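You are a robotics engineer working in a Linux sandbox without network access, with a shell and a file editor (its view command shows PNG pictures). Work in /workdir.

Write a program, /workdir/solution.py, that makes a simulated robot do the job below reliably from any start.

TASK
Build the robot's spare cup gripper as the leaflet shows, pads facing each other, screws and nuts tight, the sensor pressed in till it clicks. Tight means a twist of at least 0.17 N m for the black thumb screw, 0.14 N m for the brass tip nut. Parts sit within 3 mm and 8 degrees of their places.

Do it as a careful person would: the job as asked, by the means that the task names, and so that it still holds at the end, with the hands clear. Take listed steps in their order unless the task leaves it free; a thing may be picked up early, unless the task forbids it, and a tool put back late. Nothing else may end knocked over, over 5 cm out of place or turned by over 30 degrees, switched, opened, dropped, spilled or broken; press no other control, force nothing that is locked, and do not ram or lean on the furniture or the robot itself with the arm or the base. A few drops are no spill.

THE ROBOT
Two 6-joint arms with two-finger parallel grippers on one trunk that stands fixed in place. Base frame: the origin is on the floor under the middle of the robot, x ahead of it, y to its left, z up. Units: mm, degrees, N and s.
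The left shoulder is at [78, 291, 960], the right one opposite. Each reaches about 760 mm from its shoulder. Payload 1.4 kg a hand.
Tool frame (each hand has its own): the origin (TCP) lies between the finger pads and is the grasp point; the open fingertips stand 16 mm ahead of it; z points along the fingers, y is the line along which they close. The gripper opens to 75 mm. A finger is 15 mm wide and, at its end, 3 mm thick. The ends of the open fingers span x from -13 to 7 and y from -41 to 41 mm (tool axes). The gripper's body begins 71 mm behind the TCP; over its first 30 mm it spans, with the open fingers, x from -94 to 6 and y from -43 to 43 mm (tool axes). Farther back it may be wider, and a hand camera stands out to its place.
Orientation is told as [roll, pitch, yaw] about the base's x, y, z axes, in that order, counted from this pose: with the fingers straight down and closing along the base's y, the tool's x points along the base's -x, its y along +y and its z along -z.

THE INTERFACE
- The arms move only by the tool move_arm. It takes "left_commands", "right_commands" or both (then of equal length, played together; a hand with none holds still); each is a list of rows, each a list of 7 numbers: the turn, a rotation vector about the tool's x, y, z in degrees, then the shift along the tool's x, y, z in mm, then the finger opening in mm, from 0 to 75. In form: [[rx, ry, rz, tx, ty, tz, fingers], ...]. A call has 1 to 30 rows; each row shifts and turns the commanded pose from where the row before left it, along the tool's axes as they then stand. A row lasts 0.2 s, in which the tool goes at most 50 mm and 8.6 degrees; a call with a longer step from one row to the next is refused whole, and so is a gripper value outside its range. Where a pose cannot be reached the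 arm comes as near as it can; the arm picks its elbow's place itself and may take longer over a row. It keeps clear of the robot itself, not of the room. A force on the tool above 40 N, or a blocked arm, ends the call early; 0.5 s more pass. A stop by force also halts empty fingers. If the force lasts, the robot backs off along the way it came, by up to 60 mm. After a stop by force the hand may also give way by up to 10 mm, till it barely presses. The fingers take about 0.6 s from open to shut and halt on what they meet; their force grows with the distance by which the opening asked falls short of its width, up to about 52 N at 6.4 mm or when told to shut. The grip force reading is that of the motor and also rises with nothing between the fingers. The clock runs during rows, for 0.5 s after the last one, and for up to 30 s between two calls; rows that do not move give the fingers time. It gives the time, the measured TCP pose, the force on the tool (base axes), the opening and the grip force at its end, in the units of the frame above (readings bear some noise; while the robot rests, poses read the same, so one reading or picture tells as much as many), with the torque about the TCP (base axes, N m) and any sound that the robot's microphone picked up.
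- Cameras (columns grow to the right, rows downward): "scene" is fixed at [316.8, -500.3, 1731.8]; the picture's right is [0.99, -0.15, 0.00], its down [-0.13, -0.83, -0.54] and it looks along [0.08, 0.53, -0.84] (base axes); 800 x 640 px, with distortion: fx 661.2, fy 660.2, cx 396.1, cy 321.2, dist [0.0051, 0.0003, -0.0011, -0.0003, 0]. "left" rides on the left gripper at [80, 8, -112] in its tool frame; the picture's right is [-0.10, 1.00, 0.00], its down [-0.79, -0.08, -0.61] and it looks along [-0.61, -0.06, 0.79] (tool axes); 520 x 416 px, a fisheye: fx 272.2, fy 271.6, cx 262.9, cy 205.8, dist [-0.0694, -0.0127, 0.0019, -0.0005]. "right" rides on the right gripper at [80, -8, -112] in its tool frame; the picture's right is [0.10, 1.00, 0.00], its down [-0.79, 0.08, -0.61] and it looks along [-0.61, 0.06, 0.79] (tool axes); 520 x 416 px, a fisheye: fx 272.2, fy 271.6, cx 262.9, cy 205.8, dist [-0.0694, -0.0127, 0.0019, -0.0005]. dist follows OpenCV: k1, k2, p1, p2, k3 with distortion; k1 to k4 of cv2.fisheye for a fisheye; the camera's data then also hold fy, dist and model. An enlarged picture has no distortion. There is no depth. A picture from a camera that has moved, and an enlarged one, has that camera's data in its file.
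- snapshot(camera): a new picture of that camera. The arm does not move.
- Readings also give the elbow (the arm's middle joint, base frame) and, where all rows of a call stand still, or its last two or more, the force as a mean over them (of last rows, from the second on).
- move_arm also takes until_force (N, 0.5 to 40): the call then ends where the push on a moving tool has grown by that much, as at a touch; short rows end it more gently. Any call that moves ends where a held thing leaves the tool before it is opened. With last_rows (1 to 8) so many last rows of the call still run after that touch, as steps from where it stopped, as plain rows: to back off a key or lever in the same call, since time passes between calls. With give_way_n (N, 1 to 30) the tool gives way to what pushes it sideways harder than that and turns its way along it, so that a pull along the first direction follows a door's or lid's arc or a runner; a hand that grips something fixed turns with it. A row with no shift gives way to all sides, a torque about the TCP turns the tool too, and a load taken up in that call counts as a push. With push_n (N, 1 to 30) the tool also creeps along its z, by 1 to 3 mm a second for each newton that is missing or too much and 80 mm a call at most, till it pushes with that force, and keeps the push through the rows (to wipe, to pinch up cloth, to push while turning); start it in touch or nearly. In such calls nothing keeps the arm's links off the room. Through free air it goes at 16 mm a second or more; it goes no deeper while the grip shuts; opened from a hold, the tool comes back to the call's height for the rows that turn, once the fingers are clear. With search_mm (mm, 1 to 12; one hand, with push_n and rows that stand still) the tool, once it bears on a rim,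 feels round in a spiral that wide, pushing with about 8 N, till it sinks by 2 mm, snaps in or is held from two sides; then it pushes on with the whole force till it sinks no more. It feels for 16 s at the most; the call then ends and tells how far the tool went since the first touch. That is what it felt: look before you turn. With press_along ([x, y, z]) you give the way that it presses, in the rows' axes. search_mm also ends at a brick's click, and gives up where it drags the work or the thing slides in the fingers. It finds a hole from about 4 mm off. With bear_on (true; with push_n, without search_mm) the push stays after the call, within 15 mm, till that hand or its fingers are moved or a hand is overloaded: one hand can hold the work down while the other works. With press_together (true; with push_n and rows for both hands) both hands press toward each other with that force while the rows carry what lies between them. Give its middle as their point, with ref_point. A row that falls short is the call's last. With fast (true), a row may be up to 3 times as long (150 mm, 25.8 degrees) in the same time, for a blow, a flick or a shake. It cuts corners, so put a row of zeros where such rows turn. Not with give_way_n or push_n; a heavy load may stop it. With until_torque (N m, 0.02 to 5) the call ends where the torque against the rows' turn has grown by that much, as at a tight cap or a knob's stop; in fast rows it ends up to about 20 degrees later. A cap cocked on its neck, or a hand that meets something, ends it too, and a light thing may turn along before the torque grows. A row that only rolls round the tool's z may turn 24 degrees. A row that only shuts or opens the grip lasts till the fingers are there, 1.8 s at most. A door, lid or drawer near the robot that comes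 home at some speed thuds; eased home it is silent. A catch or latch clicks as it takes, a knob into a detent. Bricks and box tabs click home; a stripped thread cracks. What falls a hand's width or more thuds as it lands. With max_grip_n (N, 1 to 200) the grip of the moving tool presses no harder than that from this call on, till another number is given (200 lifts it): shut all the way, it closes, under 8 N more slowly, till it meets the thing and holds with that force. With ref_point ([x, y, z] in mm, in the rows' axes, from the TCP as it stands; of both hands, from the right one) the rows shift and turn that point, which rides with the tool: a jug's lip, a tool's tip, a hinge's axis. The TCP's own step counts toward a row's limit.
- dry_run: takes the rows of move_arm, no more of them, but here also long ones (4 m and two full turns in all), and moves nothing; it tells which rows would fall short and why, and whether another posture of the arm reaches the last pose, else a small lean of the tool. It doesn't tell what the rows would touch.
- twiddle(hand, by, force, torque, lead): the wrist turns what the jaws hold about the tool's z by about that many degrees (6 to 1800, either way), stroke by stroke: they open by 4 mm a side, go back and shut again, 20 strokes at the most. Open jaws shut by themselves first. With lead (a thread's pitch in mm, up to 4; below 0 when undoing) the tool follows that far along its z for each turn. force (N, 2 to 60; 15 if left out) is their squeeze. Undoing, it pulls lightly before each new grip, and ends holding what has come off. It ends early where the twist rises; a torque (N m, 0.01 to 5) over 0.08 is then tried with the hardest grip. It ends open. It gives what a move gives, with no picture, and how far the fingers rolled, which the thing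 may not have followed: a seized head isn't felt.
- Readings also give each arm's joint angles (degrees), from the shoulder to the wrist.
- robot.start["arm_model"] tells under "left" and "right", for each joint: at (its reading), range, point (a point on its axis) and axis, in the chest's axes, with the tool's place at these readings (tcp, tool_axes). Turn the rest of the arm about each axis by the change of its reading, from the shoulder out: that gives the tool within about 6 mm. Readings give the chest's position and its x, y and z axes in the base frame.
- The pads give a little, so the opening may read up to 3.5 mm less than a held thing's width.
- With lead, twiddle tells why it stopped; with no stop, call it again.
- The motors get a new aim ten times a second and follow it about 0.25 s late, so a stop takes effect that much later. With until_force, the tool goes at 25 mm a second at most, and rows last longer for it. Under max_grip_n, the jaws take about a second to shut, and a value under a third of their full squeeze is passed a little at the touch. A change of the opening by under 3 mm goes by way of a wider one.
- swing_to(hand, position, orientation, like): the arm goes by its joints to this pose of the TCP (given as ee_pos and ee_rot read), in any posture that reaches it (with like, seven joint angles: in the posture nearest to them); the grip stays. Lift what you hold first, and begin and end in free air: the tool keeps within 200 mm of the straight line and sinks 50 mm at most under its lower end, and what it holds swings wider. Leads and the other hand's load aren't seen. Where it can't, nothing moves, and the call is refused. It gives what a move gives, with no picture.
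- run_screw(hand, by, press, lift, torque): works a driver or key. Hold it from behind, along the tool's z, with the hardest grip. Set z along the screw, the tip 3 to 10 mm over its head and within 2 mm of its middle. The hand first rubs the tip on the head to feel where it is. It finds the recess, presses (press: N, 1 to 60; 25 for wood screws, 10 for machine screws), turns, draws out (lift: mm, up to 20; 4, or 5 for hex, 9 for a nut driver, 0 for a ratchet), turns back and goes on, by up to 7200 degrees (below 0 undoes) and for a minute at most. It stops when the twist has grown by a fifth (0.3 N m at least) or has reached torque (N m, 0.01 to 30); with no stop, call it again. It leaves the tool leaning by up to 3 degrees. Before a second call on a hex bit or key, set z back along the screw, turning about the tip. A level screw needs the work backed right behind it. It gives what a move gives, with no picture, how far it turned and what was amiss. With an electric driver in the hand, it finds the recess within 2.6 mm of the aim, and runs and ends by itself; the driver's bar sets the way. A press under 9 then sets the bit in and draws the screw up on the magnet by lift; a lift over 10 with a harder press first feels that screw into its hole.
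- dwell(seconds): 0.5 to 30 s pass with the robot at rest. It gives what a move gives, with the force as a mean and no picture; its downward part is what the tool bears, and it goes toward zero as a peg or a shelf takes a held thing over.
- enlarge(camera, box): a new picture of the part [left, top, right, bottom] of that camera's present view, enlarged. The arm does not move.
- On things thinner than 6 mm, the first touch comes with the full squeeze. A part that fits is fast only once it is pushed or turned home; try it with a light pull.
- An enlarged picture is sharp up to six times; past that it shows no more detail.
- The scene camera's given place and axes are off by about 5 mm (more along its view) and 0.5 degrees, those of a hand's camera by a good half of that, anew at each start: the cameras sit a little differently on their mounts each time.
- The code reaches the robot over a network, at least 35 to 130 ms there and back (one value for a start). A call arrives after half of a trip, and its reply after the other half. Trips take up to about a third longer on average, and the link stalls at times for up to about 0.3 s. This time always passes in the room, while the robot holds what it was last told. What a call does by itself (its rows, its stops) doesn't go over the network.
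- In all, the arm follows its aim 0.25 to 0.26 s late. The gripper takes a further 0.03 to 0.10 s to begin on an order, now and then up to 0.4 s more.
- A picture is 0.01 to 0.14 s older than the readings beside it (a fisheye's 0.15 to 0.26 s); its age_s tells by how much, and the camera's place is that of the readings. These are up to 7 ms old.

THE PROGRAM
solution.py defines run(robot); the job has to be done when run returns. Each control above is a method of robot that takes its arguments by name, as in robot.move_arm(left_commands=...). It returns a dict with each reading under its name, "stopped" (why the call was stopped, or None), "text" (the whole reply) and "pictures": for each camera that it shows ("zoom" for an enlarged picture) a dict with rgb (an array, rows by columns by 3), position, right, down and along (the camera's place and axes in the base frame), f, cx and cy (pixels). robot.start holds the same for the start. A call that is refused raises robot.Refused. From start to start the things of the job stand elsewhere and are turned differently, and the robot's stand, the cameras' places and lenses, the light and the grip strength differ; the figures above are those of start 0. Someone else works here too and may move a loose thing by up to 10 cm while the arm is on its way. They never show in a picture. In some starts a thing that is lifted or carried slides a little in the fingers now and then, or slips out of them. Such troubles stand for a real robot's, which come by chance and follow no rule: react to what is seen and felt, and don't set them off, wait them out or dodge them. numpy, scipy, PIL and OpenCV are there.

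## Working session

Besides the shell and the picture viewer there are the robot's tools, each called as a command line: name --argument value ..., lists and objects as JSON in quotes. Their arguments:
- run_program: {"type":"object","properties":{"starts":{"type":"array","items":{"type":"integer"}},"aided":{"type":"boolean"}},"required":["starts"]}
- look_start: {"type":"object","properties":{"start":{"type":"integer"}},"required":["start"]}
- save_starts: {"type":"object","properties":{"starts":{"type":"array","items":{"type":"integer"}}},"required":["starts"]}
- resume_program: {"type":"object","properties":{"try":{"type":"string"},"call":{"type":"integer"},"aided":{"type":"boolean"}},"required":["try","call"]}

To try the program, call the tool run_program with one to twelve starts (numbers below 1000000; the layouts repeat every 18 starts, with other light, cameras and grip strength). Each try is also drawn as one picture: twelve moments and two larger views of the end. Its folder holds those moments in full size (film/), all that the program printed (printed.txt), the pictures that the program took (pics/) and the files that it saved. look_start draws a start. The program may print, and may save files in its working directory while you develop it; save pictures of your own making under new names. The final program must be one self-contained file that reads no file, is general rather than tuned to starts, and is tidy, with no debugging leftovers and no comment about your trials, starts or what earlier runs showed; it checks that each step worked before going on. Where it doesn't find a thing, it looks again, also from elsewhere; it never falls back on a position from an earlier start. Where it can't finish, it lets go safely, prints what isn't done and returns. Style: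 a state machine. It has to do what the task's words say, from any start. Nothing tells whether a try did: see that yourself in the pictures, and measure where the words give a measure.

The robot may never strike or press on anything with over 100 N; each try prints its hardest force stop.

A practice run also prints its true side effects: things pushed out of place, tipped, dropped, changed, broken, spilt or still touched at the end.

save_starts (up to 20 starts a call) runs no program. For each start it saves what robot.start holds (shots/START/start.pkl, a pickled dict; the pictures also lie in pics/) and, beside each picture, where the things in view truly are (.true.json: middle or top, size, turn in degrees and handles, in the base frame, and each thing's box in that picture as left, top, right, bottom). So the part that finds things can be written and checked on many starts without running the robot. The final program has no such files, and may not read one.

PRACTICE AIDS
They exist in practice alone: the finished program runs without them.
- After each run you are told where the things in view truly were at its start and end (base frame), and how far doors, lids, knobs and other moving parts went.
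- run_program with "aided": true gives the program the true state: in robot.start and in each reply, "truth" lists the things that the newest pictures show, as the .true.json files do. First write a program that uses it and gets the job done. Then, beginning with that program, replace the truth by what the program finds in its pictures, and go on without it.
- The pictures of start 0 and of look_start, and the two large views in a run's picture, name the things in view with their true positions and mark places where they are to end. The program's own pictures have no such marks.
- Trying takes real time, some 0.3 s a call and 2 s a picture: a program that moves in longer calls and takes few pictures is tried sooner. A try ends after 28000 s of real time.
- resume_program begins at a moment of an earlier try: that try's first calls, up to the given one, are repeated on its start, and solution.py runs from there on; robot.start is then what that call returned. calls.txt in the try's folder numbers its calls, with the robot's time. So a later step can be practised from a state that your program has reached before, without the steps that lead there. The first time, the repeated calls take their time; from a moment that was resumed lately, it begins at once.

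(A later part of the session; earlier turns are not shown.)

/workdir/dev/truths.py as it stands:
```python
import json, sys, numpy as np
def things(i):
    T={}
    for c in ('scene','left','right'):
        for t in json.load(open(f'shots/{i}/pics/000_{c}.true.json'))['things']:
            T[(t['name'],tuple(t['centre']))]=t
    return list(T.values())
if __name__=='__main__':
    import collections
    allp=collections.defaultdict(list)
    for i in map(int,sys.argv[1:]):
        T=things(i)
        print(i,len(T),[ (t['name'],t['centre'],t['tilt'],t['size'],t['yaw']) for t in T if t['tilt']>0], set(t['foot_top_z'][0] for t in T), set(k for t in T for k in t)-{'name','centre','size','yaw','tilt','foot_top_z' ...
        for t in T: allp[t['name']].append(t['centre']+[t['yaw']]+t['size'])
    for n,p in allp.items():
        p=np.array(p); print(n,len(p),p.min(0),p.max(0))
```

View /workdir/view/lay.png

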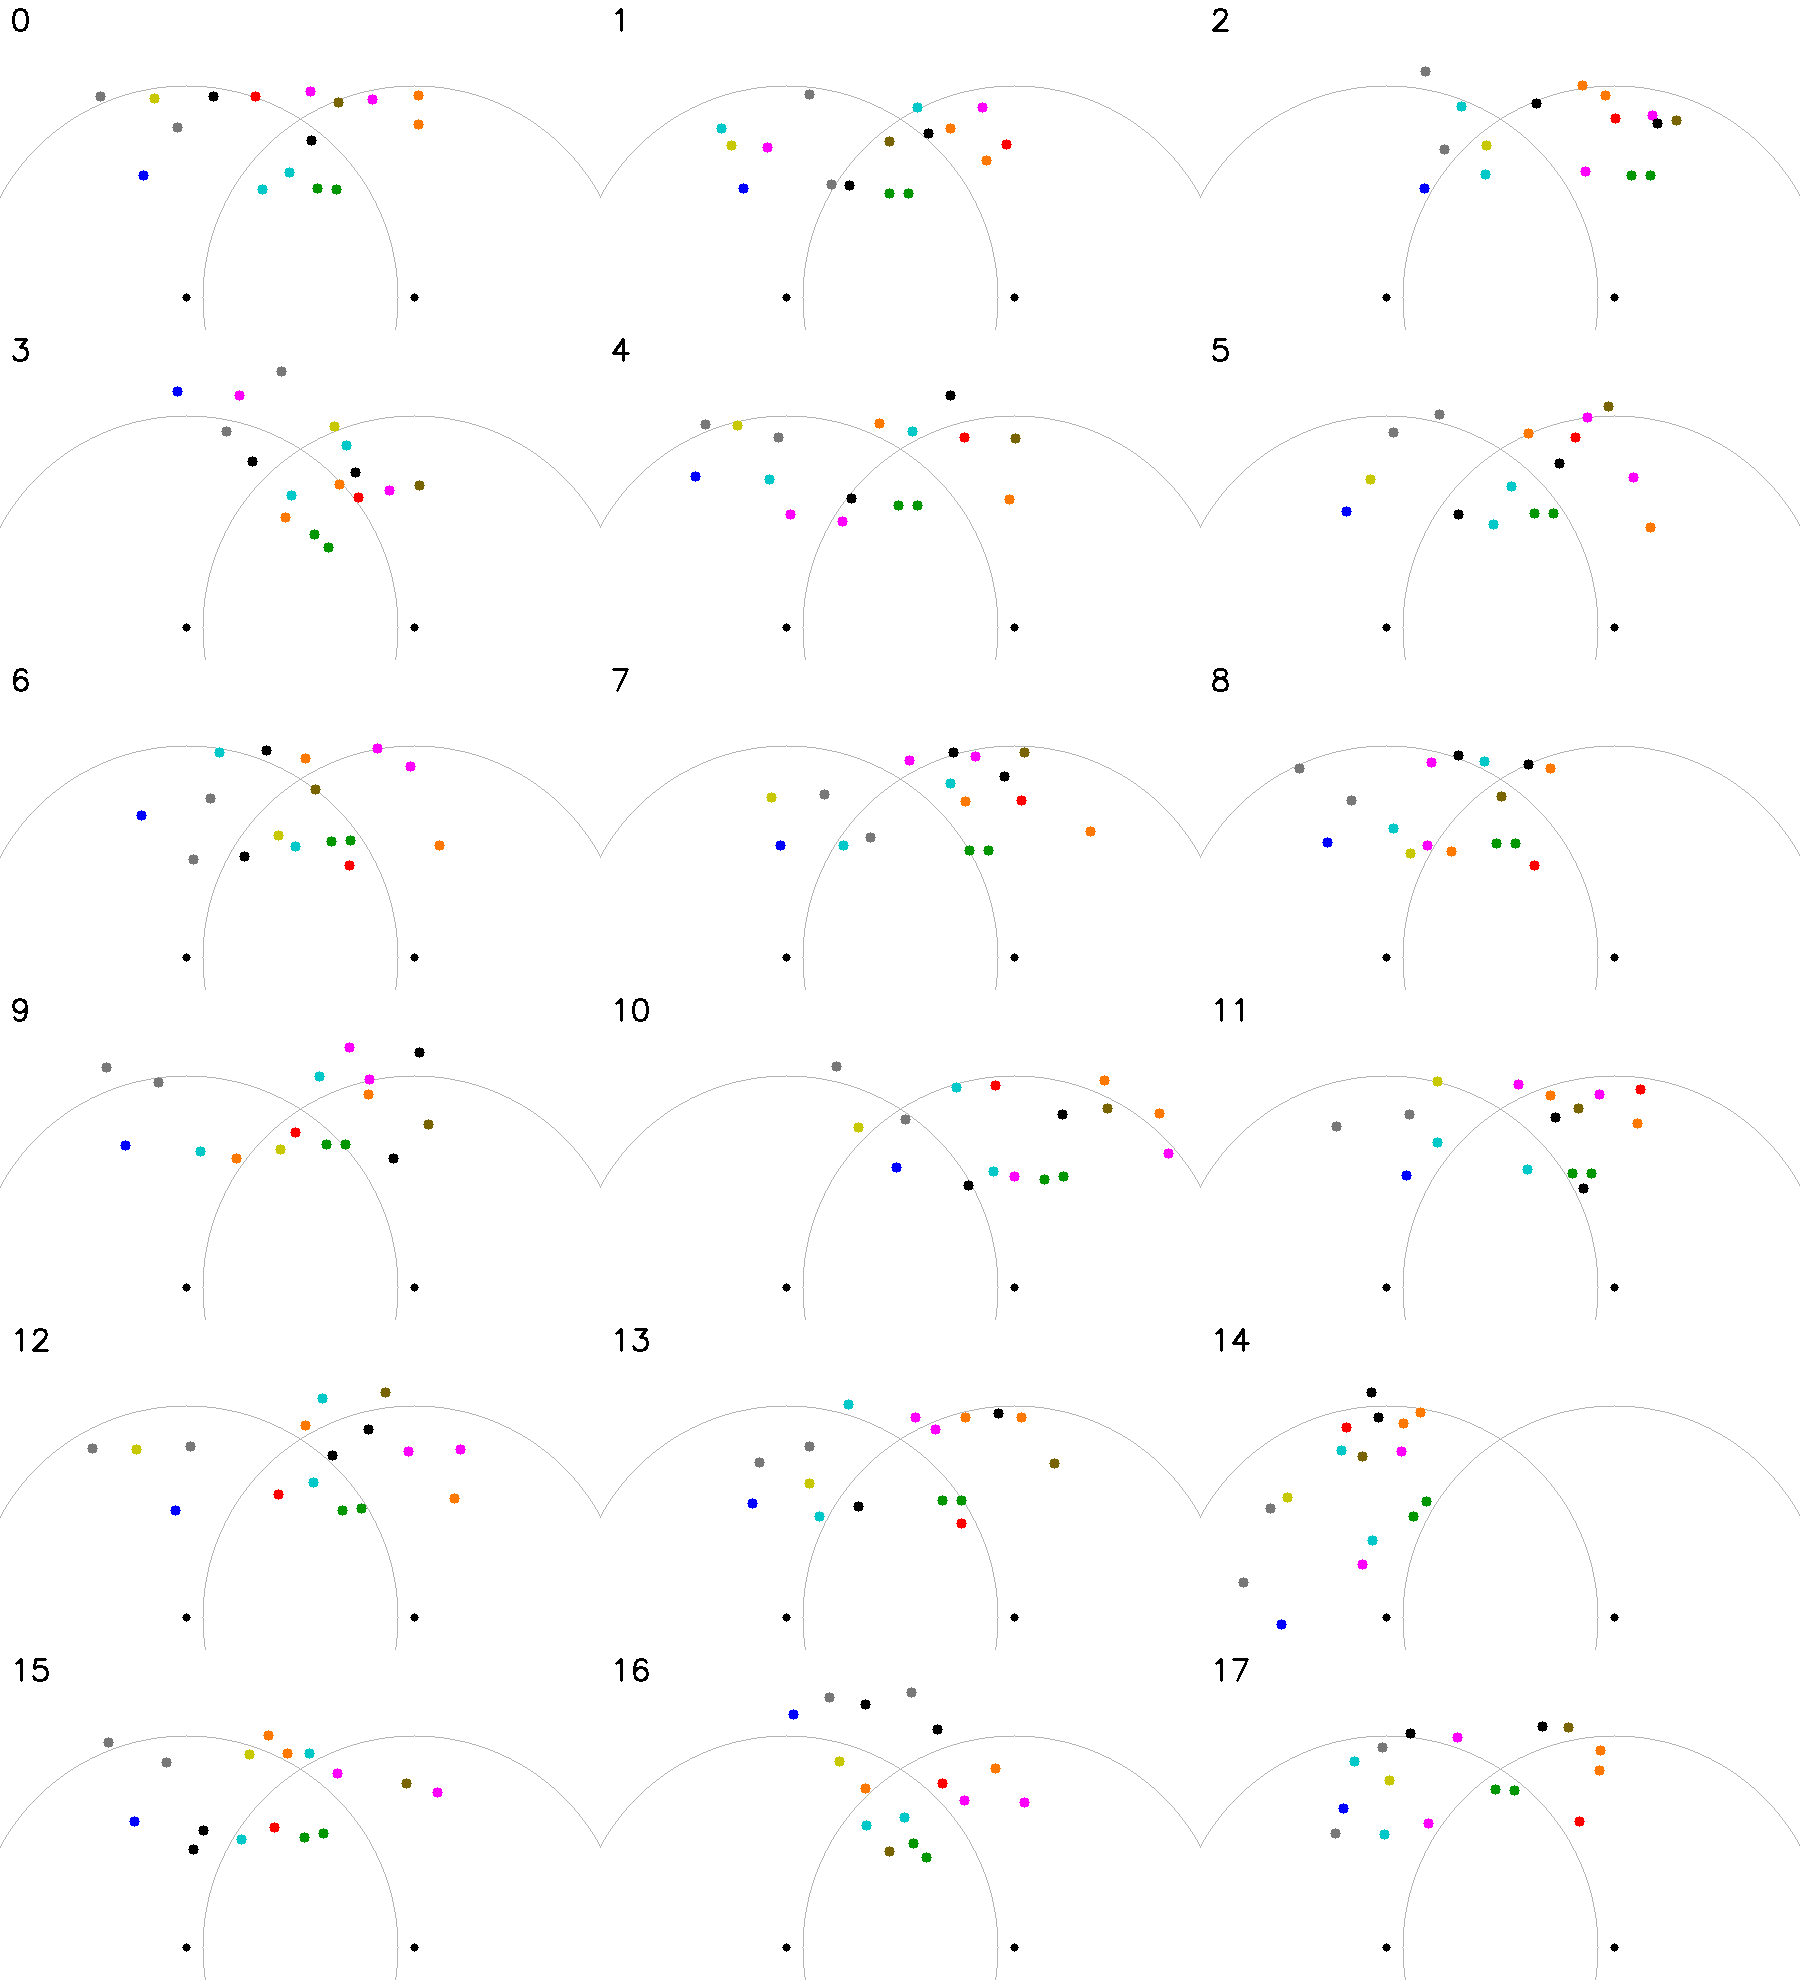

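```bash
cd /workdir && python3 - <<'EOF'
import pickle,sys
sys.path.insert(0,'dev')
from truths import things
import numpy as np
for i in range(18):
    T=things(i)
    d=[t for t in T if t['name']=='steel dowel']
    far=sorted([(round(min(np.hypot(t['centre'][0]-60,t['centre'][1]-sy) for sy in (300,-300))),t['name']) for t in T])
    print(i,d[0]['centre'],d[0]['yaw'],far[-2:],far[:1])
EOF
```

```text
0 [345.0, -47.0, 759.0] -90.0 [(575, 'jaw rack'), (607, 'white finger')] [(339, 'blue cover')]
1 [334.0, 27.0, 759.0] -90.0 [(537, 'jaw rack'), (559, 'grey tip plate')] [(306, 'blue cover')]
2 [379.0, -346.0, 759.0] -89.0 [(563, 'orange pad'), (602, 'jaw rack')] [(304, 'blue cover')]
3 [305.0, -37.0, 759.0] -132.0 [(627, 'white finger'), (717, 'jaw rack')] [(309, 'steel dowel')]
4 [380.0, 3.0, 759.0] -90.0 [(589, 'orange pad'), (632, 'black thumb screw')] [(297, 'white finger')]
5 [360.0, -90.0, 759.0] -90.0 [(576, 'jaw rack'), (582, 'brass tip nut')] [(280, 'orange pad')]
6 [365.0, -83.0, 759.0] -88.0 [(583, 'black thumb screw'), (595, 'orange pad')] [(259, 'jaw rack')]
7 [342.0, -182.0, 759.0] -93.0 [(561, 'black thumb screw'), (587, 'white finger')] [(288, 'steel dowel')]
8 [360.0, 10.0, 759.0] -90.0 [(565, 'black thumb screw'), (576, 'grey tip plate')] [(282, 'brass pinion')]
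9 [436.0, -69.0, 759.0] -89.0 [(617, 'black thumb screw'), (655, 'white finger')] [(344, 'black thumb screw')]
10 [343.0, -381.0, 759.0] -81.0 [(596, 'orange pad'), (597, 'jaw rack')] [(292, 'white finger')]
11 [360.0, -190.0, 759.0] -90.0 [(558, 'brass pinion'), (589, 'white finger')] [(271, 'black thumb screw')]
12 [342.0, -111.0, 759.0] -85.0 [(597, 'brass tip nut'), (623, 'grey tip plate')] [(281, 'blue cover')]
13 [368.0, -111.0, 759.0] -91.0 [(583, 'grey tip plate'), (585, 'white finger')] [(280, 'grey tip plate')]
14 [326.0, 227.0, 759.0] -41.0 [(545, 'orange pad'), (592, 'black thumb screw')] [(154, 'white finger')]
15 [349.0, -12.0, 759.0] -80.0 [(581, 'grey tip plate'), (596, 'orange pad')] [(258, 'black thumb screw')]
16 [332.0, -35.0, 759.0] -135.0 [(672, 'black thumb screw'), (722, 'jaw rack')] [(330, 'steel dowel')]
17 [476.0, 13.0, 759.0] -93.0 [(590, 'brass tip nut'), (611, 'black thumb screw')] [(297, 'grey tip plate')]
```

```bash
cd /workdir
cat > solution.py <<'EOF'
import pickle, time, os
import numpy as np
from scipy.spatial.transform import Rotation as Rot
R0=np.diag([-1.,1,-1])
def pose(p,r):
    T=np.eye(4); T[:3,:3]=Rot.from_euler('xyz',r,degrees=True).as_matrix()@R0; T[:3,3]=p; return T
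def rows(A,B,g,step=30,ang=6):
    rv=Rot.from_matrix(A[:3,:3].T@B[:3,:3]).as_rotvec()
    d=B[:3,3]-A[:3,3]
    n=int(max(1,np.ceil(np.linalg.norm(d)/step),np.ceil(np.degrees(np.linalg.norm(rv))/ang)))
    out=[]
    for i in range(n):
        R=A[:3,:3]@Rot.from_rotvec(rv*i/n).as_matrix()
        out.append([*map(float,np.degrees(rv/n)),*map(float,R.T@d/n),g])
    return out
def run(robot):
    log=[robot.start]
    s=robot.start
    print(os.getcwd(), os.cpu_count(), [m for m in dir(robot) if not m.startswith('_')])
    C=pose(s['left_ee_pos'],s['left_ee_rot'])
    def show(tag,r):
        print(tag,'t',r['clock'],'cmd',np.round(C[:3,3],1),'got',r['left_ee_pos'],r['left_ee_rot'],'F',r['left_force'],r['stopped'],list(r['pictures']))
    def go(p,r,g=75):
        nonlocal C
        B=pose(p,r); t=time.time()
        rep=robot.move_arm(left_commands=rows(C,B,g)); C=B
        rep['cmd']=C.copy(); log.append(rep); show('go %.2f'%(time.time()-t),rep); return rep
    r=go([420,150,930],[0,0,0]); print(r['text'])
    for i in range(3): go([420,150,930],[0,0,0])
    t=time.time(); r=robot.snapshot(camera='left'); print(time.time()-t,r['text'],r.keys(),{k:v for k,v in r['pictures']['left'].items() if k!='rgb'}); log.append(r)
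    for box in ([0,0,520,416],[130,60,390,268],[200,120,330,224]):
        t=time.time(); r=robot.enlarge(camera='left',box=box); print(time.time()-t,r['text'],r.keys(),{k:(v if k!='rgb' else v.shape) for k,v in r['pictures']['zoom'].items()}); log.append(r)
    p=np.array([420,150,930.])
    for ax in range(3):
        for d in [1]*6+[-1]*10+[1]*4:
            p[ax]+=d; go(p,[0,0,0])
    t=time.time(); r=robot.dry_run(left_commands=[[0,0,0,-50,0,0,75]]*6); print(time.time()-t,r)
    pickle.dump(log,open('log.pkl','wb'))
EOF
```

```text
(no output)
```

run_program --starts '[0]'

```text
start 0: the program ran to its end; ended at 50 s after 69 calls; force stops 0; side effects: none; picture: runs/004_start0/film.png
truly, at the start (base frame, mm): brass pinion middle [582.0, 383.0, 745.0], turned 159.0 degrees; blue cover middle [380.0, 412.0, 755.0], turned -108.0 degrees; jaw rack middle [506.0, 322.0, 786.0], turned -5.0 degrees; steel dowel middle [345.0, -47.0, 759.0], turned -90.0 degrees; white finger middle [602.0, -27.0, 768.0], turned -149.0 degrees; orange pad middle [590.0, -313.0, 762.0], turned 102.0 degrees; grey tip plate middle [343.0, 100.0, 744.0], turned -174.0 degrees; jaw rack middle [589.0, 526.0, 786.0], turned 101.0 degrees; steel dowel middle [344.0, -97.0, 759.0], turned -90.0 degrees; white finger middle [579.0, -192.0, 768.0], turned -102.0 degrees; orange pad middle [515.0, -313.0, 762.0], turned 151.0 degrees; grey tip plate middle [387.0, 27.0, 744.0], turned -143.0 degrees; cup sensor middle [587.0, 118.0, 750.0], turned -161.0 degrees; black thumb screw middle [589.0, 227.0, 758.0], turned 81.0 degrees; brass tip nut middle [573.0, -100.0, 747.0], turned -66.0 degrees; black thumb screw middle [472.0, -29.0, 758.0], turned 167.0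 degrees
truly, at the end (base frame, mm): brass pinion middle [582.0, 383.0, 745.0], turned 159.0 degrees; blue cover middle [380.0, 412.0, 755.0], turned -108.0 degrees; jaw rack middle [506.0, 322.0, 786.0], turned -5.0 degrees; steel dowel middle [345.0, -47.0, 759.0], turned -90.0 degrees; white finger middle [602.0, -27.0, 768.0], turned -149.0 degrees; orange pad middle [590.0, -313.0, 762.0], turned 102.0 degrees; grey tip plate middle [343.0, 100.0, 744.0], turned -174.0 degrees; jaw rack middle [589.0, 526.0, 786.0], turned 101.0 degrees; steel dowel middle [344.0, -97.0, 759.0], turned -90.0 degrees; white finger middle [579.0, -192.0, 768.0], turned -102.0 degrees; orange pad middle [515.0, -313.0, 762.0], turned 151.0 degrees; grey tip plate middle [387.0, 27.0, 744.0], turned -143.0 degrees; cup sensor middle [587.0, 118.0, 750.0], turned -161.0 degrees; black thumb screw middle [589.0, 227.0, 758.0], turned 81.0 degrees; brass tip nut middle [573.0, -100.0, 747.0], turned -66.0 degrees; black thumb screw middle [472.0, -29.0, 758.0], turned 167.0 degrees
, 930.5] [0.1, -0.4, 0.1] F [-2.4, 1.3, -0.8] None []
go 0.37 t 36.6 cmd [420. 150. 932.] got [421.6, 150.0, 931.0] [0.1, -0.4, 0.1] F [-1.8, 1.7, -0.8] None []
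go 0.43 t 37.4 cmd [420. 150. 933.] got [421.2, 150.3, 931.3] [0.1, -0.3, 0.1] F [-1.5, 1.0, -1.3] None []
go 0.73 t 38.1 cmd [420. 150. 934.] got [421.3, 150.8, 932.2] [0.1, -0.3, 0.2] F [-1.3, 0.5, -1.3] None []
go 0.33 t 38.9 cmd [420. 150. 935.] got [420.7, 151.2, 932.6] [0.2, -0.1, 0.2] F [-0.8, 0.3, -1.0] None []
go 0.32 t 39.6 cmd [420. 150. 936.] got [421.5, 150.9, 934.6] [0.1, -0.3, 0.2] F [-2.1, 0.1, -0.1] None []
go 0.33 t 40.4 cmd [420. 150. 935.] got [421.0, 150.4, 934.4] [0.1, -0.3, 0.1] F [2.5, -0.4, -0.1] None []
go 0.33 t 41.1 cmd [420. 150. 934.] got [419.9, 151.0, 933.4] [0.2, 0.0, 0.1] F [1.2, 0.1, 0.2] None []
go 0.32 t 41.9 cmd [420. 150. 933.] got [419.9, 151.0, 933.3] [0.2, 0.0, 0.1] F [2.6, -0.6, 1.2] None []
go 0.39 t 42.6 cmd [420. 150. 932.] got [419.0, 151.6, 931.9] [0.3, 0.3, 0.2] F [2.6, -0.7, 0.5] None []
go 0.71 t 43.5 cmd [420. 150. 931.] got [418.6, 151.2, 931.2] [0.3, 0.3, 0.1] F [-0.2, -0.3, 0.7] None []
go 0.33 t 44.3 cmd [420. 150. 930.] got [418.2, 150.9, 929.1] [0.3, 0.3, 0.1] F [1.8, -0.9, 1.2] None []
go 0.33 t 45.0 cmd [420. 150. 929.] got [418.8, 150.8, 928.2] [0.3, 0.2, 0.1] F [-0.5, 0.2, 0.2] None []
go 0.31 t 45.8 cmd [420. 150. 928.] got [418.9, 151.2, 927.3] [0.3, 0.2, 0.1] F [2.2, -0.8, 0.8] None []
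go 0.32 t 46.5 cmd [420. 150. 927.] got [418.9, 150.7, 926.4] [0.3, 0.2, 0.1] F [1.4, -1.2, 0.8] None []
go 0.32 t 47.3 cmd [420. 150. 926.] got [418.9, 150.6, 925.7] [0.3, 0.1, 0.0] F [1.3, -1.3, 0.8] None []
go 0.36 t 48.0 cmd [420. 150. 927.] got [419.2, 151.1, 926.0] [0.3, 0.1, 0.1] F [-0.7, 0.4, -1.0] None []
go 0.68 t 48.8 cmd [420. 150. 928.] got [420.1, 150.5, 926.9] [0.2, -0.1, 0.1] F [-1.3, 0.3, -0.9] None []
go 0.31 t 49.5 cmd [420. 150. 929.] got [420.8, 150.7, 927.8] [0.1, -0.2, 0.1] F [-1.0, 0.6, -1.0] None []
go 0.32 t 50.3 cmd [420. 150. 930.] got [420.6, 150.4, 928.8] [0.1, -0.3, 0.1] F [-1.5, 0.4, -1.6] None []
0.10578227043151855 {'stopped': None, 'text': 'left hand would fall short: row 2, 3, 4, 5, 6 (row 2: joint 4 at its end (1 is at the shoulder); short by 50.0 mm and 0.0 degrees; no clear posture reaches the last pose from here)', 'left hand would fall short': 'row 2, 3, 4, 5, 6 (row 2: joint 4 at its end (1 is at the shoulder); short by 50.0 mm and 0.0 degrees; no clear posture reaches the last pose from here)', 'pictures': {}}
```

```bash
cd /workdir; ls runs/002_start0 runs/002_start0/pics | head -40; cut -c1-900 runs/002_start0/printed.txt
```

```text
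ls: cannot access 'runs/002_start0': No such file or directory
ls: cannot access 'runs/002_start0/pics': No such file or directory
cut: runs/002_start0/printed.txt: No such file or directory
```

```bash
cd /workdir && ls runs runs/004_start0 runs/004_start0/pics | head -40; cut -c1-700 runs/004_start0/printed.txt | head -70
```

```text
runs:
001_start0
004_start0

runs/004_start0:
calls.txt
film
film.png
log.pkl
pics
printed.txt
solution.py

runs/004_start0/pics:
000_left.json
000_left.png
000_right.json
000_right.png
000_scene.json
000_scene.png
005_left.json
005_left.png
006_zoom.json
006_zoom.png
007_zoom.json
007_zoom.png
008_zoom.json
008_zoom.png
/workdir/runs/004_start0 2 ['Refused', 'start']
go 0.87 t 1.8 cmd [420. 150. 930.] got [420.0, 150.4, 929.9] [0.3, 0.1, 0.5] F [-2.8, 0.6, -1.0] None []
clock: 1.8
left_ee_pos: [420.0, 150.4, 929.9]
left_ee_rot: [0.3, 0.1, 0.5]
left_force: [-2.8, 0.6, -1.0]
left_wrist_torque: [0.02, 0.04, 0.05]
left_opening: 75.1
left_gripper_force: 0.1
left_joint angles: [20.4, 37.1, 0.0, 66.8, 76.3, 90.3, 20.9]
left_elbow: [227.8, 237.9, 1171.0]
right_ee_pos: [278.4, -430.1, 983.0]
right_ee_rot: [-0.3, 0.7, -0.6]
right_force: [0.7, -0.4, 0.1]
right_wrist_torque: [-0.01, -0.02, 0.03]
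right_opening: 75.1
right_gripper_force: 0.1
right_joint angles: [-26.1, 5.0, 0.0, 98.9, 76.6, 90.6, -25.6]
right_elbow: [98.1, -319.0, 1222.9]
left joints allow a turn about the tool's z of: [140.0, -100.0]
chest position: [0.2, -0.2, 959.9]
chest axes: [[1.0, 0.0, 0.0], [0.0, 1.0, 0.0], [0.0, 0.0, 1.0]]
go 0.35 t 2.5 cmd [420. 150. 930.] got [420.7, 150.5, 929.6] [0.3, 0.0, 0.4] F [-2.9, 0.7, -1.3] None []
go 0.35 t 3.3 cmd [420. 150. 930.] got [420.7, 150.5, 929.6] [0.3, 0.0, 0.4] F [-2.6, 1.7, -0.6] None []
go 0.33 t 4.1 cmd [420. 150. 930.] got [420.8, 150.5, 929.6] [0.3, 0.0, 0.4] F [-2.8, 0.6, -1.3] None []
0.6927540302276611 taken dict_keys(['stopped', 'text', 'taken', 'pictures']) {'position': array([ 339.8,  156.7, 1040.4]), 'right': array([0.0908, 0.9958, 0.0054]), 'down': array([ 0.7877, -0.0752,  0.6114]), 'along': array([ 0.6093, -0.0513, -0.7913]), 'f': 272.2, 'cx': 262.9, 'cy': 205.8, 'fy': 271.6, 'dist': array([-0.0694, -0.0127,  0.0019, -0.0005]), 'model': 'fisheye', 'age_s': 0.178}
0.5931887626647949 0.45 times; it has an f, cx and cy of its own dict_keys(['stopped', 'text', '0.45 times; it has an f, cx and cy of its own', 'pictures']) {'position': array([ 339.8,  156.7, 1040.4]), 'right': array([0.0908, 0.9958, 0.0054]), 'down': array([ 0.7877, -0.0752,  0.6114]), 'along': array([ 0.6093, -0.0514, -0.7913]), 'f': 121.3, 'cx': 259.8, 'cy': 259.8, 'age_s': 0.181, 'rgb': (520, 520, 3)}
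0.5968658924102783 1.54 times; it has an f, cx and cy of its own dict_keys(['stopped', 'text', '1.54 times; it has an f, cx and cy of its own', 'pictures']) {'position': array([ 339.8,  156.7, 1040.4]), 'right': array([0.0908, 0.9958, 0.0054]), 'down': array([ 0.7877, -0.0752,  0.6114]), 'along': array([ 0.6093, -0.0514, -0.7913]), 'f': 419.2, 'cx': 267.3, 'cy': 352.2, 'age_s': 0.174, 'rgb': (520, 520, 3)}
0.5265188217163086 3.74 times; it has an f, cx and cy of its own dict_keys(['stopped', 'text', '3.74 times; it has an f, cx and cy of its own', 'pictures']) {'position': array([ 339.8,  156.7, 1040.4]), 'right': array([0.0908, 0.9958, 0.0054]), 'down': array([ 0.7877, -0.0752,  0.6114]), 'along': array([ 0.6093, -0.0514, -0.7913]), 'f': 1017.8, 'cx': 250.7, 'cy': 397.0, 'age_s': 0.167, 'rgb': (520, 520, 3)}
go 0.36 t 5.1 cmd [421. 150. 930.] got [420.8, 150.6, 929.6] [0.3, 0.0, 0.4] F [-1.6, 0.1, -0.1] None []
go 0.65 t 5.8 cmd [422. 150. 930.] got [422.4, 150.1, 930.4] [0.2, -0.3, 0.4] F [-2.9, 0.4, -1.5] None []
go 0.34 t 6.6 cmd [423. 150. 930.] got [423.2, 150.1, 930.1] [0.2, -0.3, 0.4] F [-3.1, 0.9, -1.0] None []
go 0.34 t 7.3 cmd [424. 150. 930.] got [425.4, 149.3, 930.8] [0.1, -0.5, 0.4] F [-2.7, 0.6, -0.5] None []
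go 0.34 t 8.1 cmd [425. 150. 930.] got [425.3, 149.3, 930.8] [0.1, -0.5, 0.4] F [-4.4, 0.9, -1.0] None []
go 0.34 t 8.8 cmd [426. 150. 930.] got [426.8, 149.7, 931.4] [0.1, -0.6, 0.4] F [-3.5, 0.9, -1.3] None []
go 0.34 t 9.6 cmd [425. 150. 930.] got [426.2, 149.9, 930.9] [0.1, -0.4, 0.4] F [1.3, -0.6, -0.1] None []
go 0.33 t 10.3 cmd [424. 150. 930.] got [424.3, 150.1, 929.6] [0.3, 0.0, 0.4] F [1.2, -0.9, 1.0] None []
go 0.75 t 11.1 cmd [423. 150. 930.] got [422.7, 150.4, 928.4] [0.4, 0.3, 0.3] F [2.6, -1.2, 0.7] None []
go 0.33 t 11.9 cmd [422. 150. 930.] got [421.6, 151.1, 928.8] [0.4, 0.4, 0.3] F [3.1, -1.3, 0.8] None []
go 0.36 t 12.7 cmd [421. 150. 930.] got [419.9, 151.1, 928.5] [0.4, 0.4, 0.2] F [2.1, -1.8, 0.0] None []
go 0.40 t 13.6 cmd [420. 150. 930.] got [418.9, 151.1, 927.9] [0.4, 0.4, 0.2] F [3.0, -0.2, -0.7] None []
go 0.33 t 14.4 cmd [419. 150. 930.] got [417.9, 151.3, 928.6] [0.4, 0.4, 0.2] F [2.3, -1.2, 1.3] None []
go 0.37 t 15.1 cmd [418. 150. 930.] got [416.7, 151.3, 927.9] [0.4, 0.4, 0.2] F [2.8, -1.6, 1.1] None []
go 0.33 t 15.9 cmd [417. 150. 930.] got [416.0, 151.5, 928.5] [0.4, 0.3, 0.1] F [3.6, -1.5, 0.4] None []
go 0.69 t 16.6 cmd [416. 150. 930.] got [415.1, 151.7, 928.1] [0.4, 0.4, 0.1] F [3.7, -1.3, 0.7] None []
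go 0.35 t 17.4 cmd [417. 150. 930.] got [416.3, 151.7, 928.5] [0.3, 0.2, 0.2] F [-0.3, -0.3, -1.4] None []
go 0.34 t 18.2 cmd [418. 150. 930.] got [418.0, 151.2, 929.6] [0.2, -0.1, 0.2] F [-1.5, 1.5, -0.7] None []
go 0.32 t 18.9 cmd [419. 150. 930.] got [419.0, 151.6, 930.1] [0.2, -0.2, 0.3] F [-2.6, 1.0, -1.0] None []
go 0.33 t 19.7 cmd [420. 150. 930.] got [420.7, 150.5, 931.0] [0.1, -0.5, 0.2] F [-2.4, 1.2, -0.5] None []
go 0.33 t 20.4 cmd [420. 151. 930.] got [420.7, 150.4, 931.0] [0.1, -0.5, 0.2] F [-3.3, 1.0, -0.6] None []
go 0.33 t 21.2 cmd [420. 152. 930.] got [421.3, 151.2, 930.9] [0.1, -0.6, 0.4] F [-1.8, -0.7, 0.5] None []
go 0.70 t 21.9 cmd [420. 153. 930.] got [421.5, 152.1, 931.3] [0.1, -0.5, 0.4] F [-2.9, 0.7, -1.0] None []
go 0.36 t 22.7 cmd [420. 154. 930.] got [420.5, 152.9, 930.5] [0.1, -0.3, 0.4] F [0.8, 0.4, 0.4] None []
go 0.35 t 23.5 cmd [420. 155. 930.] got [420.7, 154.0, 930.7] [0.1, -0.3, 0.4] F [1.5, -0.2, 1.1] None []
go 0.34 t 24.2 cmd [420. 156. 930.] got [420.0, 155.1, 929.8] [0.2, -0.1, 0.4] F [1.9, -0.7, 0.7] None []
go 0.33 t 25.0 cmd [420. 155. 930.] got [419.9, 154.6, 930.0] [0.2, -0.1, 0.4] F [-0.8, -0.1, -1.1] None []
go 0.42 t 25.9 cmd [420. 154. 930.] got [419.8, 154.3, 929.6] [0.2, -0.1, 0.3] F [0.3, 0.1, -0.5] None []
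go 0.34 t 26.7 cmd [420. 153. 930.] got [419.5, 153.4, 929.7] [0.2, -0.1, 0.2] F [-2.2, 0.9, -1.1] None []
go 0.78 t 27.4 cmd [420. 152. 930.] got [419.4, 152.9, 929.7] [0.2, -0.1, 0.1] F [-2.3, 1.3, 0.1] None []
go 0.34 t 28.2 cmd [420. 151. 930.] got [419.1, 152.2, 929.5] [0.2, -0.1, 0.0] F [-1.3, 0.1, -0.1] None []
go 0.34 t 28.9 cmd [420. 150. 930.] got [418.7, 151.7, 929.7] [0.2, -0.1, -0.1] F [-1.2, 0.2, -0.4] None []
go 0.40 t 29.7 cmd [420. 149. 930.] got [420.0, 150.1, 930.6] [0.1, -0.4, -0.2] F [-2.8, 2.0, -0.5] None []
go 0.32 t 30.4 cmd [420. 148. 930.] got [420.3, 149.2, 930.5] [0.1, -0.4, -0.3] F [-3.8, 1.2, -0.6] None []
go 0.32 t 31.2 cmd [420. 147. 930.] got [420.4, 149.2, 930.5] [0.1, -0.4, -0.3] F [-3.4, 1.2, -1.7] None []
go 0.33 t 32.0 cmd [420. 146. 930.] got [421.4, 147.3, 930.3] [0.0, -0.6, -0.3] F [-3.8, 2.7, 0.0] None []
go 0.74 t 32.7 cmd [420. 147. 930.] got [421.4, 147.2, 930.3] [0.0, -0.6, -0.2] F [-2.9, 2.1, -0.5] None []
go 0.35 t 33.6 cmd [420. 148. 930.] got [421.1, 148.8, 929.6] [0.1, -0.4, -0.1] F [-1.0, 0.2, -0.5] None []
go 0.34 t 34.3 cmd [420. 149. 930.] got [421.4, 149.2, 929.7] [0.1, -0.4, 0.0] F [-1.2, 0.5, -0.9] None []
go 0.35 t 35.1 cmd [420. 150. 930.] got [421.6, 150.0, 930.0] [0.1, -0.4, 0.1] F [-0.1, -0.1, 0.1] None []
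go 0.35 t 35.8 cmd [420. 150. 931.] got [421.8, 149.9, 930.5] [0.1, -0.4, 0.1] F [-2.4, 1.3, -0.8] None []
```

```bash
cd /workdir && cat > dev/mont.py <<'EOF'
import sys,cv2,numpy as np
def mont(ims,cols,out,size=None,labels=None):
    h=max(i.shape[0] for i in ims); w=max(i.shape[1] for i in ims)
    if size: h=w=size
    rows=(len(ims)+cols-1)//cols
    M=np.zeros((rows*h,cols*w,3),np.uint8)
    for k,i in enumerate(ims):
        if size:
            s=size/max(i.shape[:2]); i=cv2.resize(i,None,fx=s,fy=s,interpolation=cv2.INTER_AREA if s<1 else cv2.INTER_CUBIC)[:size,:size]
        i=i.copy()
        if labels: cv2.putText(i,str(labels[k]),(4,14),0,0.45,(0,255,255),1,cv2.LINE_AA)
        M[k//cols*h:k//cols*h+i.shape[0],k%cols*w:k%cols*w+i.shape[1]]=i
    cv2.imwrite(out,M)
if __name__=='__main__':
    fs=sys.argv[4:]
    mont([cv2.imread(f) for f in fs],int(sys.argv[2]),sys.argv[1],int(sys.argv[3]),[f.split('/')[-1][:-4] for f in fs])
EOF
python3 dev/mont.py view/m.png 2 0 runs/004_start0/pics/00[5678]*.png
```

```text
(no output)
```

View /workdir/view/m.png

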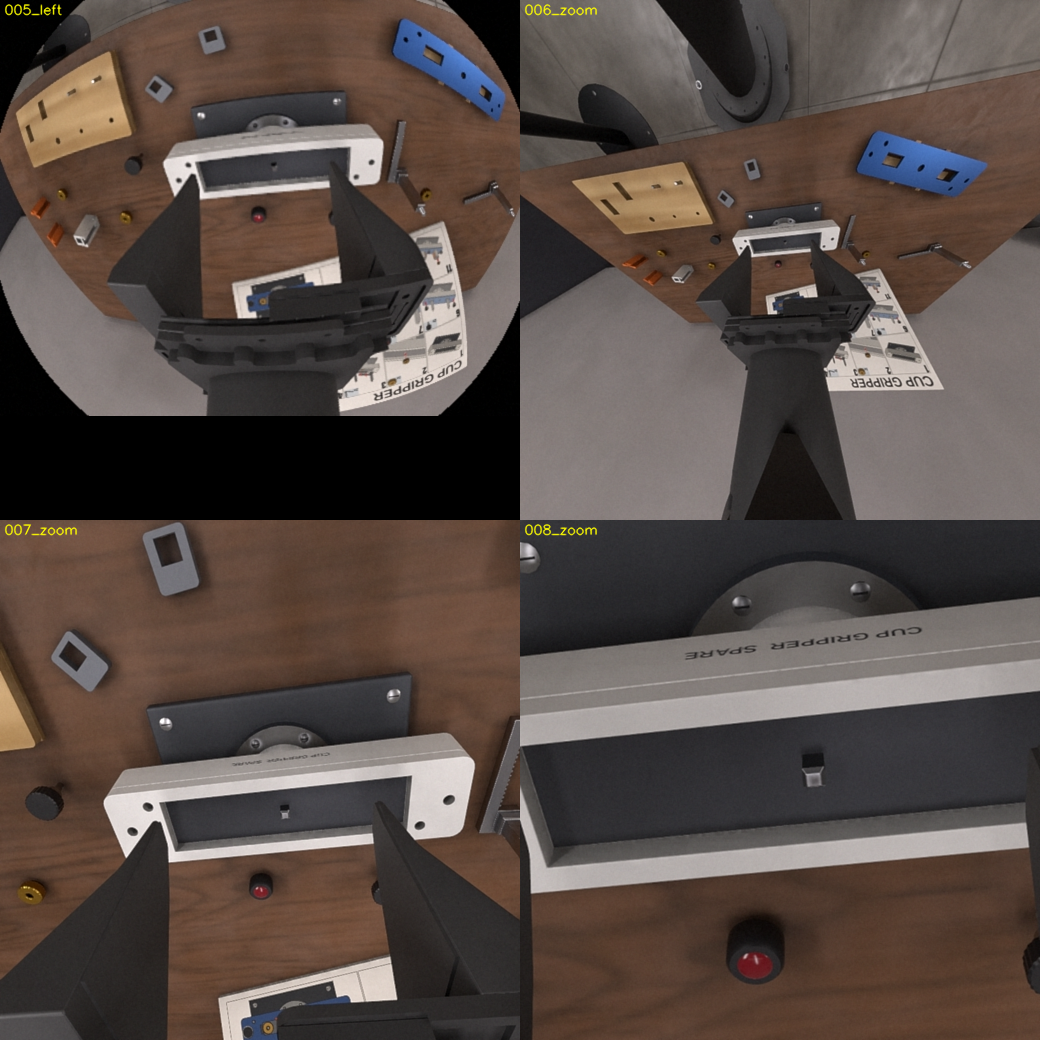

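```bash
mkdir -p /workdir/src && cd /workdir/src && cat > m1_geom.py <<'EOF'
import itertools

import cv2
import numpy as np
from scipy.spatial import ConvexHull
from scipy.spatial.transform import Rotation


# ----------------------------------------------------------------------------
# Poses: 4 x 4 matrices in mm; angles in degrees
# ----------------------------------------------------------------------------

UP = np.array([0.0, 0.0, 1.0])
FINGERS_DOWN = np.diag([-1.0, 1.0, -1.0])


def norm(v):
    return np.linalg.norm(v, axis=-1)


def unit(v):
    v = np.asarray(v, float)
    return v / np.maximum(norm(v), 1e-12)[..., None]


def wrap(angle, period=360.0):
    return (angle + period / 2) % period - period / 2


def turn(vector):
    return cv2.Rodrigues(np.radians(np.asarray(vector, float)))[0]


def turn_of(matrix):
    return Rotation.from_matrix(matrix).as_rotvec(degrees=True)


def pose(position=(0, 0, 0), axes=None):
    result = np.eye(4)
    result[:3, 3] = position
    if axes is not None:
        result[:3, :3] = axes
    return result


def flat(x=0.0, y=0.0, z=0.0, yaw=0.0):
    return pose((x, y, z), turn((0, 0, yaw)))


def spin(x=0.0, y=0.0, z=0.0):
    return pose(axes=turn((x, y, z)))


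def inv(frame):
    return pose(-frame[:3, :3].T @ frame[:3, 3], frame[:3, :3].T)


def apply(frame, points):
    return np.asarray(points, float) @ frame[:3, :3].T + frame[:3, 3]


def shifted(frame, by):
    return pose(frame[:3, 3] + by, frame[:3, :3])


def step(vector):
    """The pose of a shift (first three numbers) and a turn (last three)."""
    return pose(vector[:3], turn(vector[3:]))


def step_of(frame):
    return np.r_[frame[:3, 3], turn_of(frame[:3, :3])]


def gap(a, b):
    """Distance and angle between two poses."""
    between = step_of(inv(a) @ b)
    return norm(between[:3]), norm(between[3:])


def blend(a, b, share):
    return a @ step(step_of(inv(a) @ b) * share)


def yaw_of(frame):
    return np.degrees(np.arctan2(frame[1, 0] - frame[0, 1], frame[0, 0] + frame[1, 1]))


def tilt_of(frame):
    return np.degrees(np.arccos(np.clip(frame[2, 2], -1, 1)))
EOF
cd /workdir && python3 - <<'EOF'
import pickle,sys
sys.path.insert(0,'src')
from m1_geom import *
np.set_printoptions(precision=2,suppress=True,linewidth=150)
def fk(m,q):
    T=np.eye(4)
    out=[]
    for p,a,q0,qq in zip(m['point'],m['axis'],m['at'],q):
        if not any(a): continue
        out.append((apply(T,p),T[:3,:3]@unit(a)))
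        R=turn(unit(a)*(qq-q0)); T=T@pose(np.array(p)-R@p,R)
    return T@pose(m['tcp'],np.array(m['tool_axes']).T),out
for i in (0,3):
  s=pickle.load(open(f'shots/{i}/start.pkl','rb'))
  for h in ('left','right'):
    T,o=fk(s['arm_model'][h],[0,0,0,90,90,90,0])
    print(i,h,T[:3].ravel()); print(np.array([np.r_[p,a*100] for p,a in o]))
L=pickle.load(open('runs/004_start0/log.pkl','rb'))
for r in L[1:60:10]:
    if 'left_ee_pos' in r: print(fk(L[0]['arm_model']['left'],r['left_joint angles'])[0][:3,3]+r['chest position']-r['left_ee_pos'])
EOF
```

```text
0 left [ -1.    -0.     0.   281.05  -0.     1.    -0.   299.96  -0.    -0.    -1.    83.69]
[[  60.    300.    -40.9     0.      0.   -100.  ]
 [  79.99  300.02    0.      0.    100.      0.  ]
 [  79.99  299.94  263.96    0.    100.     -0.  ]
 [ 325.06  300.    324.      0.    100.      0.  ]
 [ 364.53  299.99  250.06  100.     -0.      0.01]
 [ 325.04  299.98  214.69   -0.01    0.    100.  ]]
0 right [  -1.     -0.      0.    281.      0.      1.      0.   -299.96   -0.      0.     -1.     83.72]
[[  60.   -300.    -40.9     0.      0.    100.  ]
 [  80.04 -299.98    0.     -0.01  100.      0.  ]
 [  79.98 -299.98  263.98   -0.01  100.     -0.  ]
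 [ 324.96 -299.92  324.04   -0.01  100.     -0.  ]
 [ 364.45 -300.    250.05 -100.     -0.01   -0.01]
 [ 325.01 -299.97  214.73    0.01    0.   -100.  ]]
3 left [ -1.     0.     0.   281.    -0.     1.     0.   300.01  -0.     0.    -1.    83.67]
[[  60.    300.    -40.9     0.      0.   -100.  ]
 [  80.02  299.91    0.      0.01  100.      0.  ]
 [  80.03  299.97  263.98    0.01  100.     -0.  ]
 [ 324.97  299.98  324.      0.01  100.     -0.  ]
 [ 364.5   299.91  249.99  100.     -0.01    0.  ]
 [ 324.94  299.95  214.7    -0.     -0.01  100.  ]]
3 right [  -1.      0.      0.    281.      0.      1.      0.   -299.99   -0.      0.     -1.     83.68]
[[  60.   -300.    -40.9     0.      0.    100.  ]
 [  79.99 -299.93    0.      0.    100.      0.  ]
 [  79.99 -299.97  263.97    0.    100.      0.  ]
 [ 325.   -299.93  323.98    0.    100.      0.  ]
 [ 364.47 -299.98  249.95 -100.     -0.     -0.  ]
 [ 325.   -300.02  214.68    0.      0.01 -100.  ]]
[ 0.16 -0.34 -0.3 ]
[ 0.17 -0.35 -0.15]
[-0.11 -0.43 -0.33]
[ 0.02 -0.37 -0.08]
[ 0.3   0.06 -0.39]
[ 0.35 -0.03 -0.37]
```

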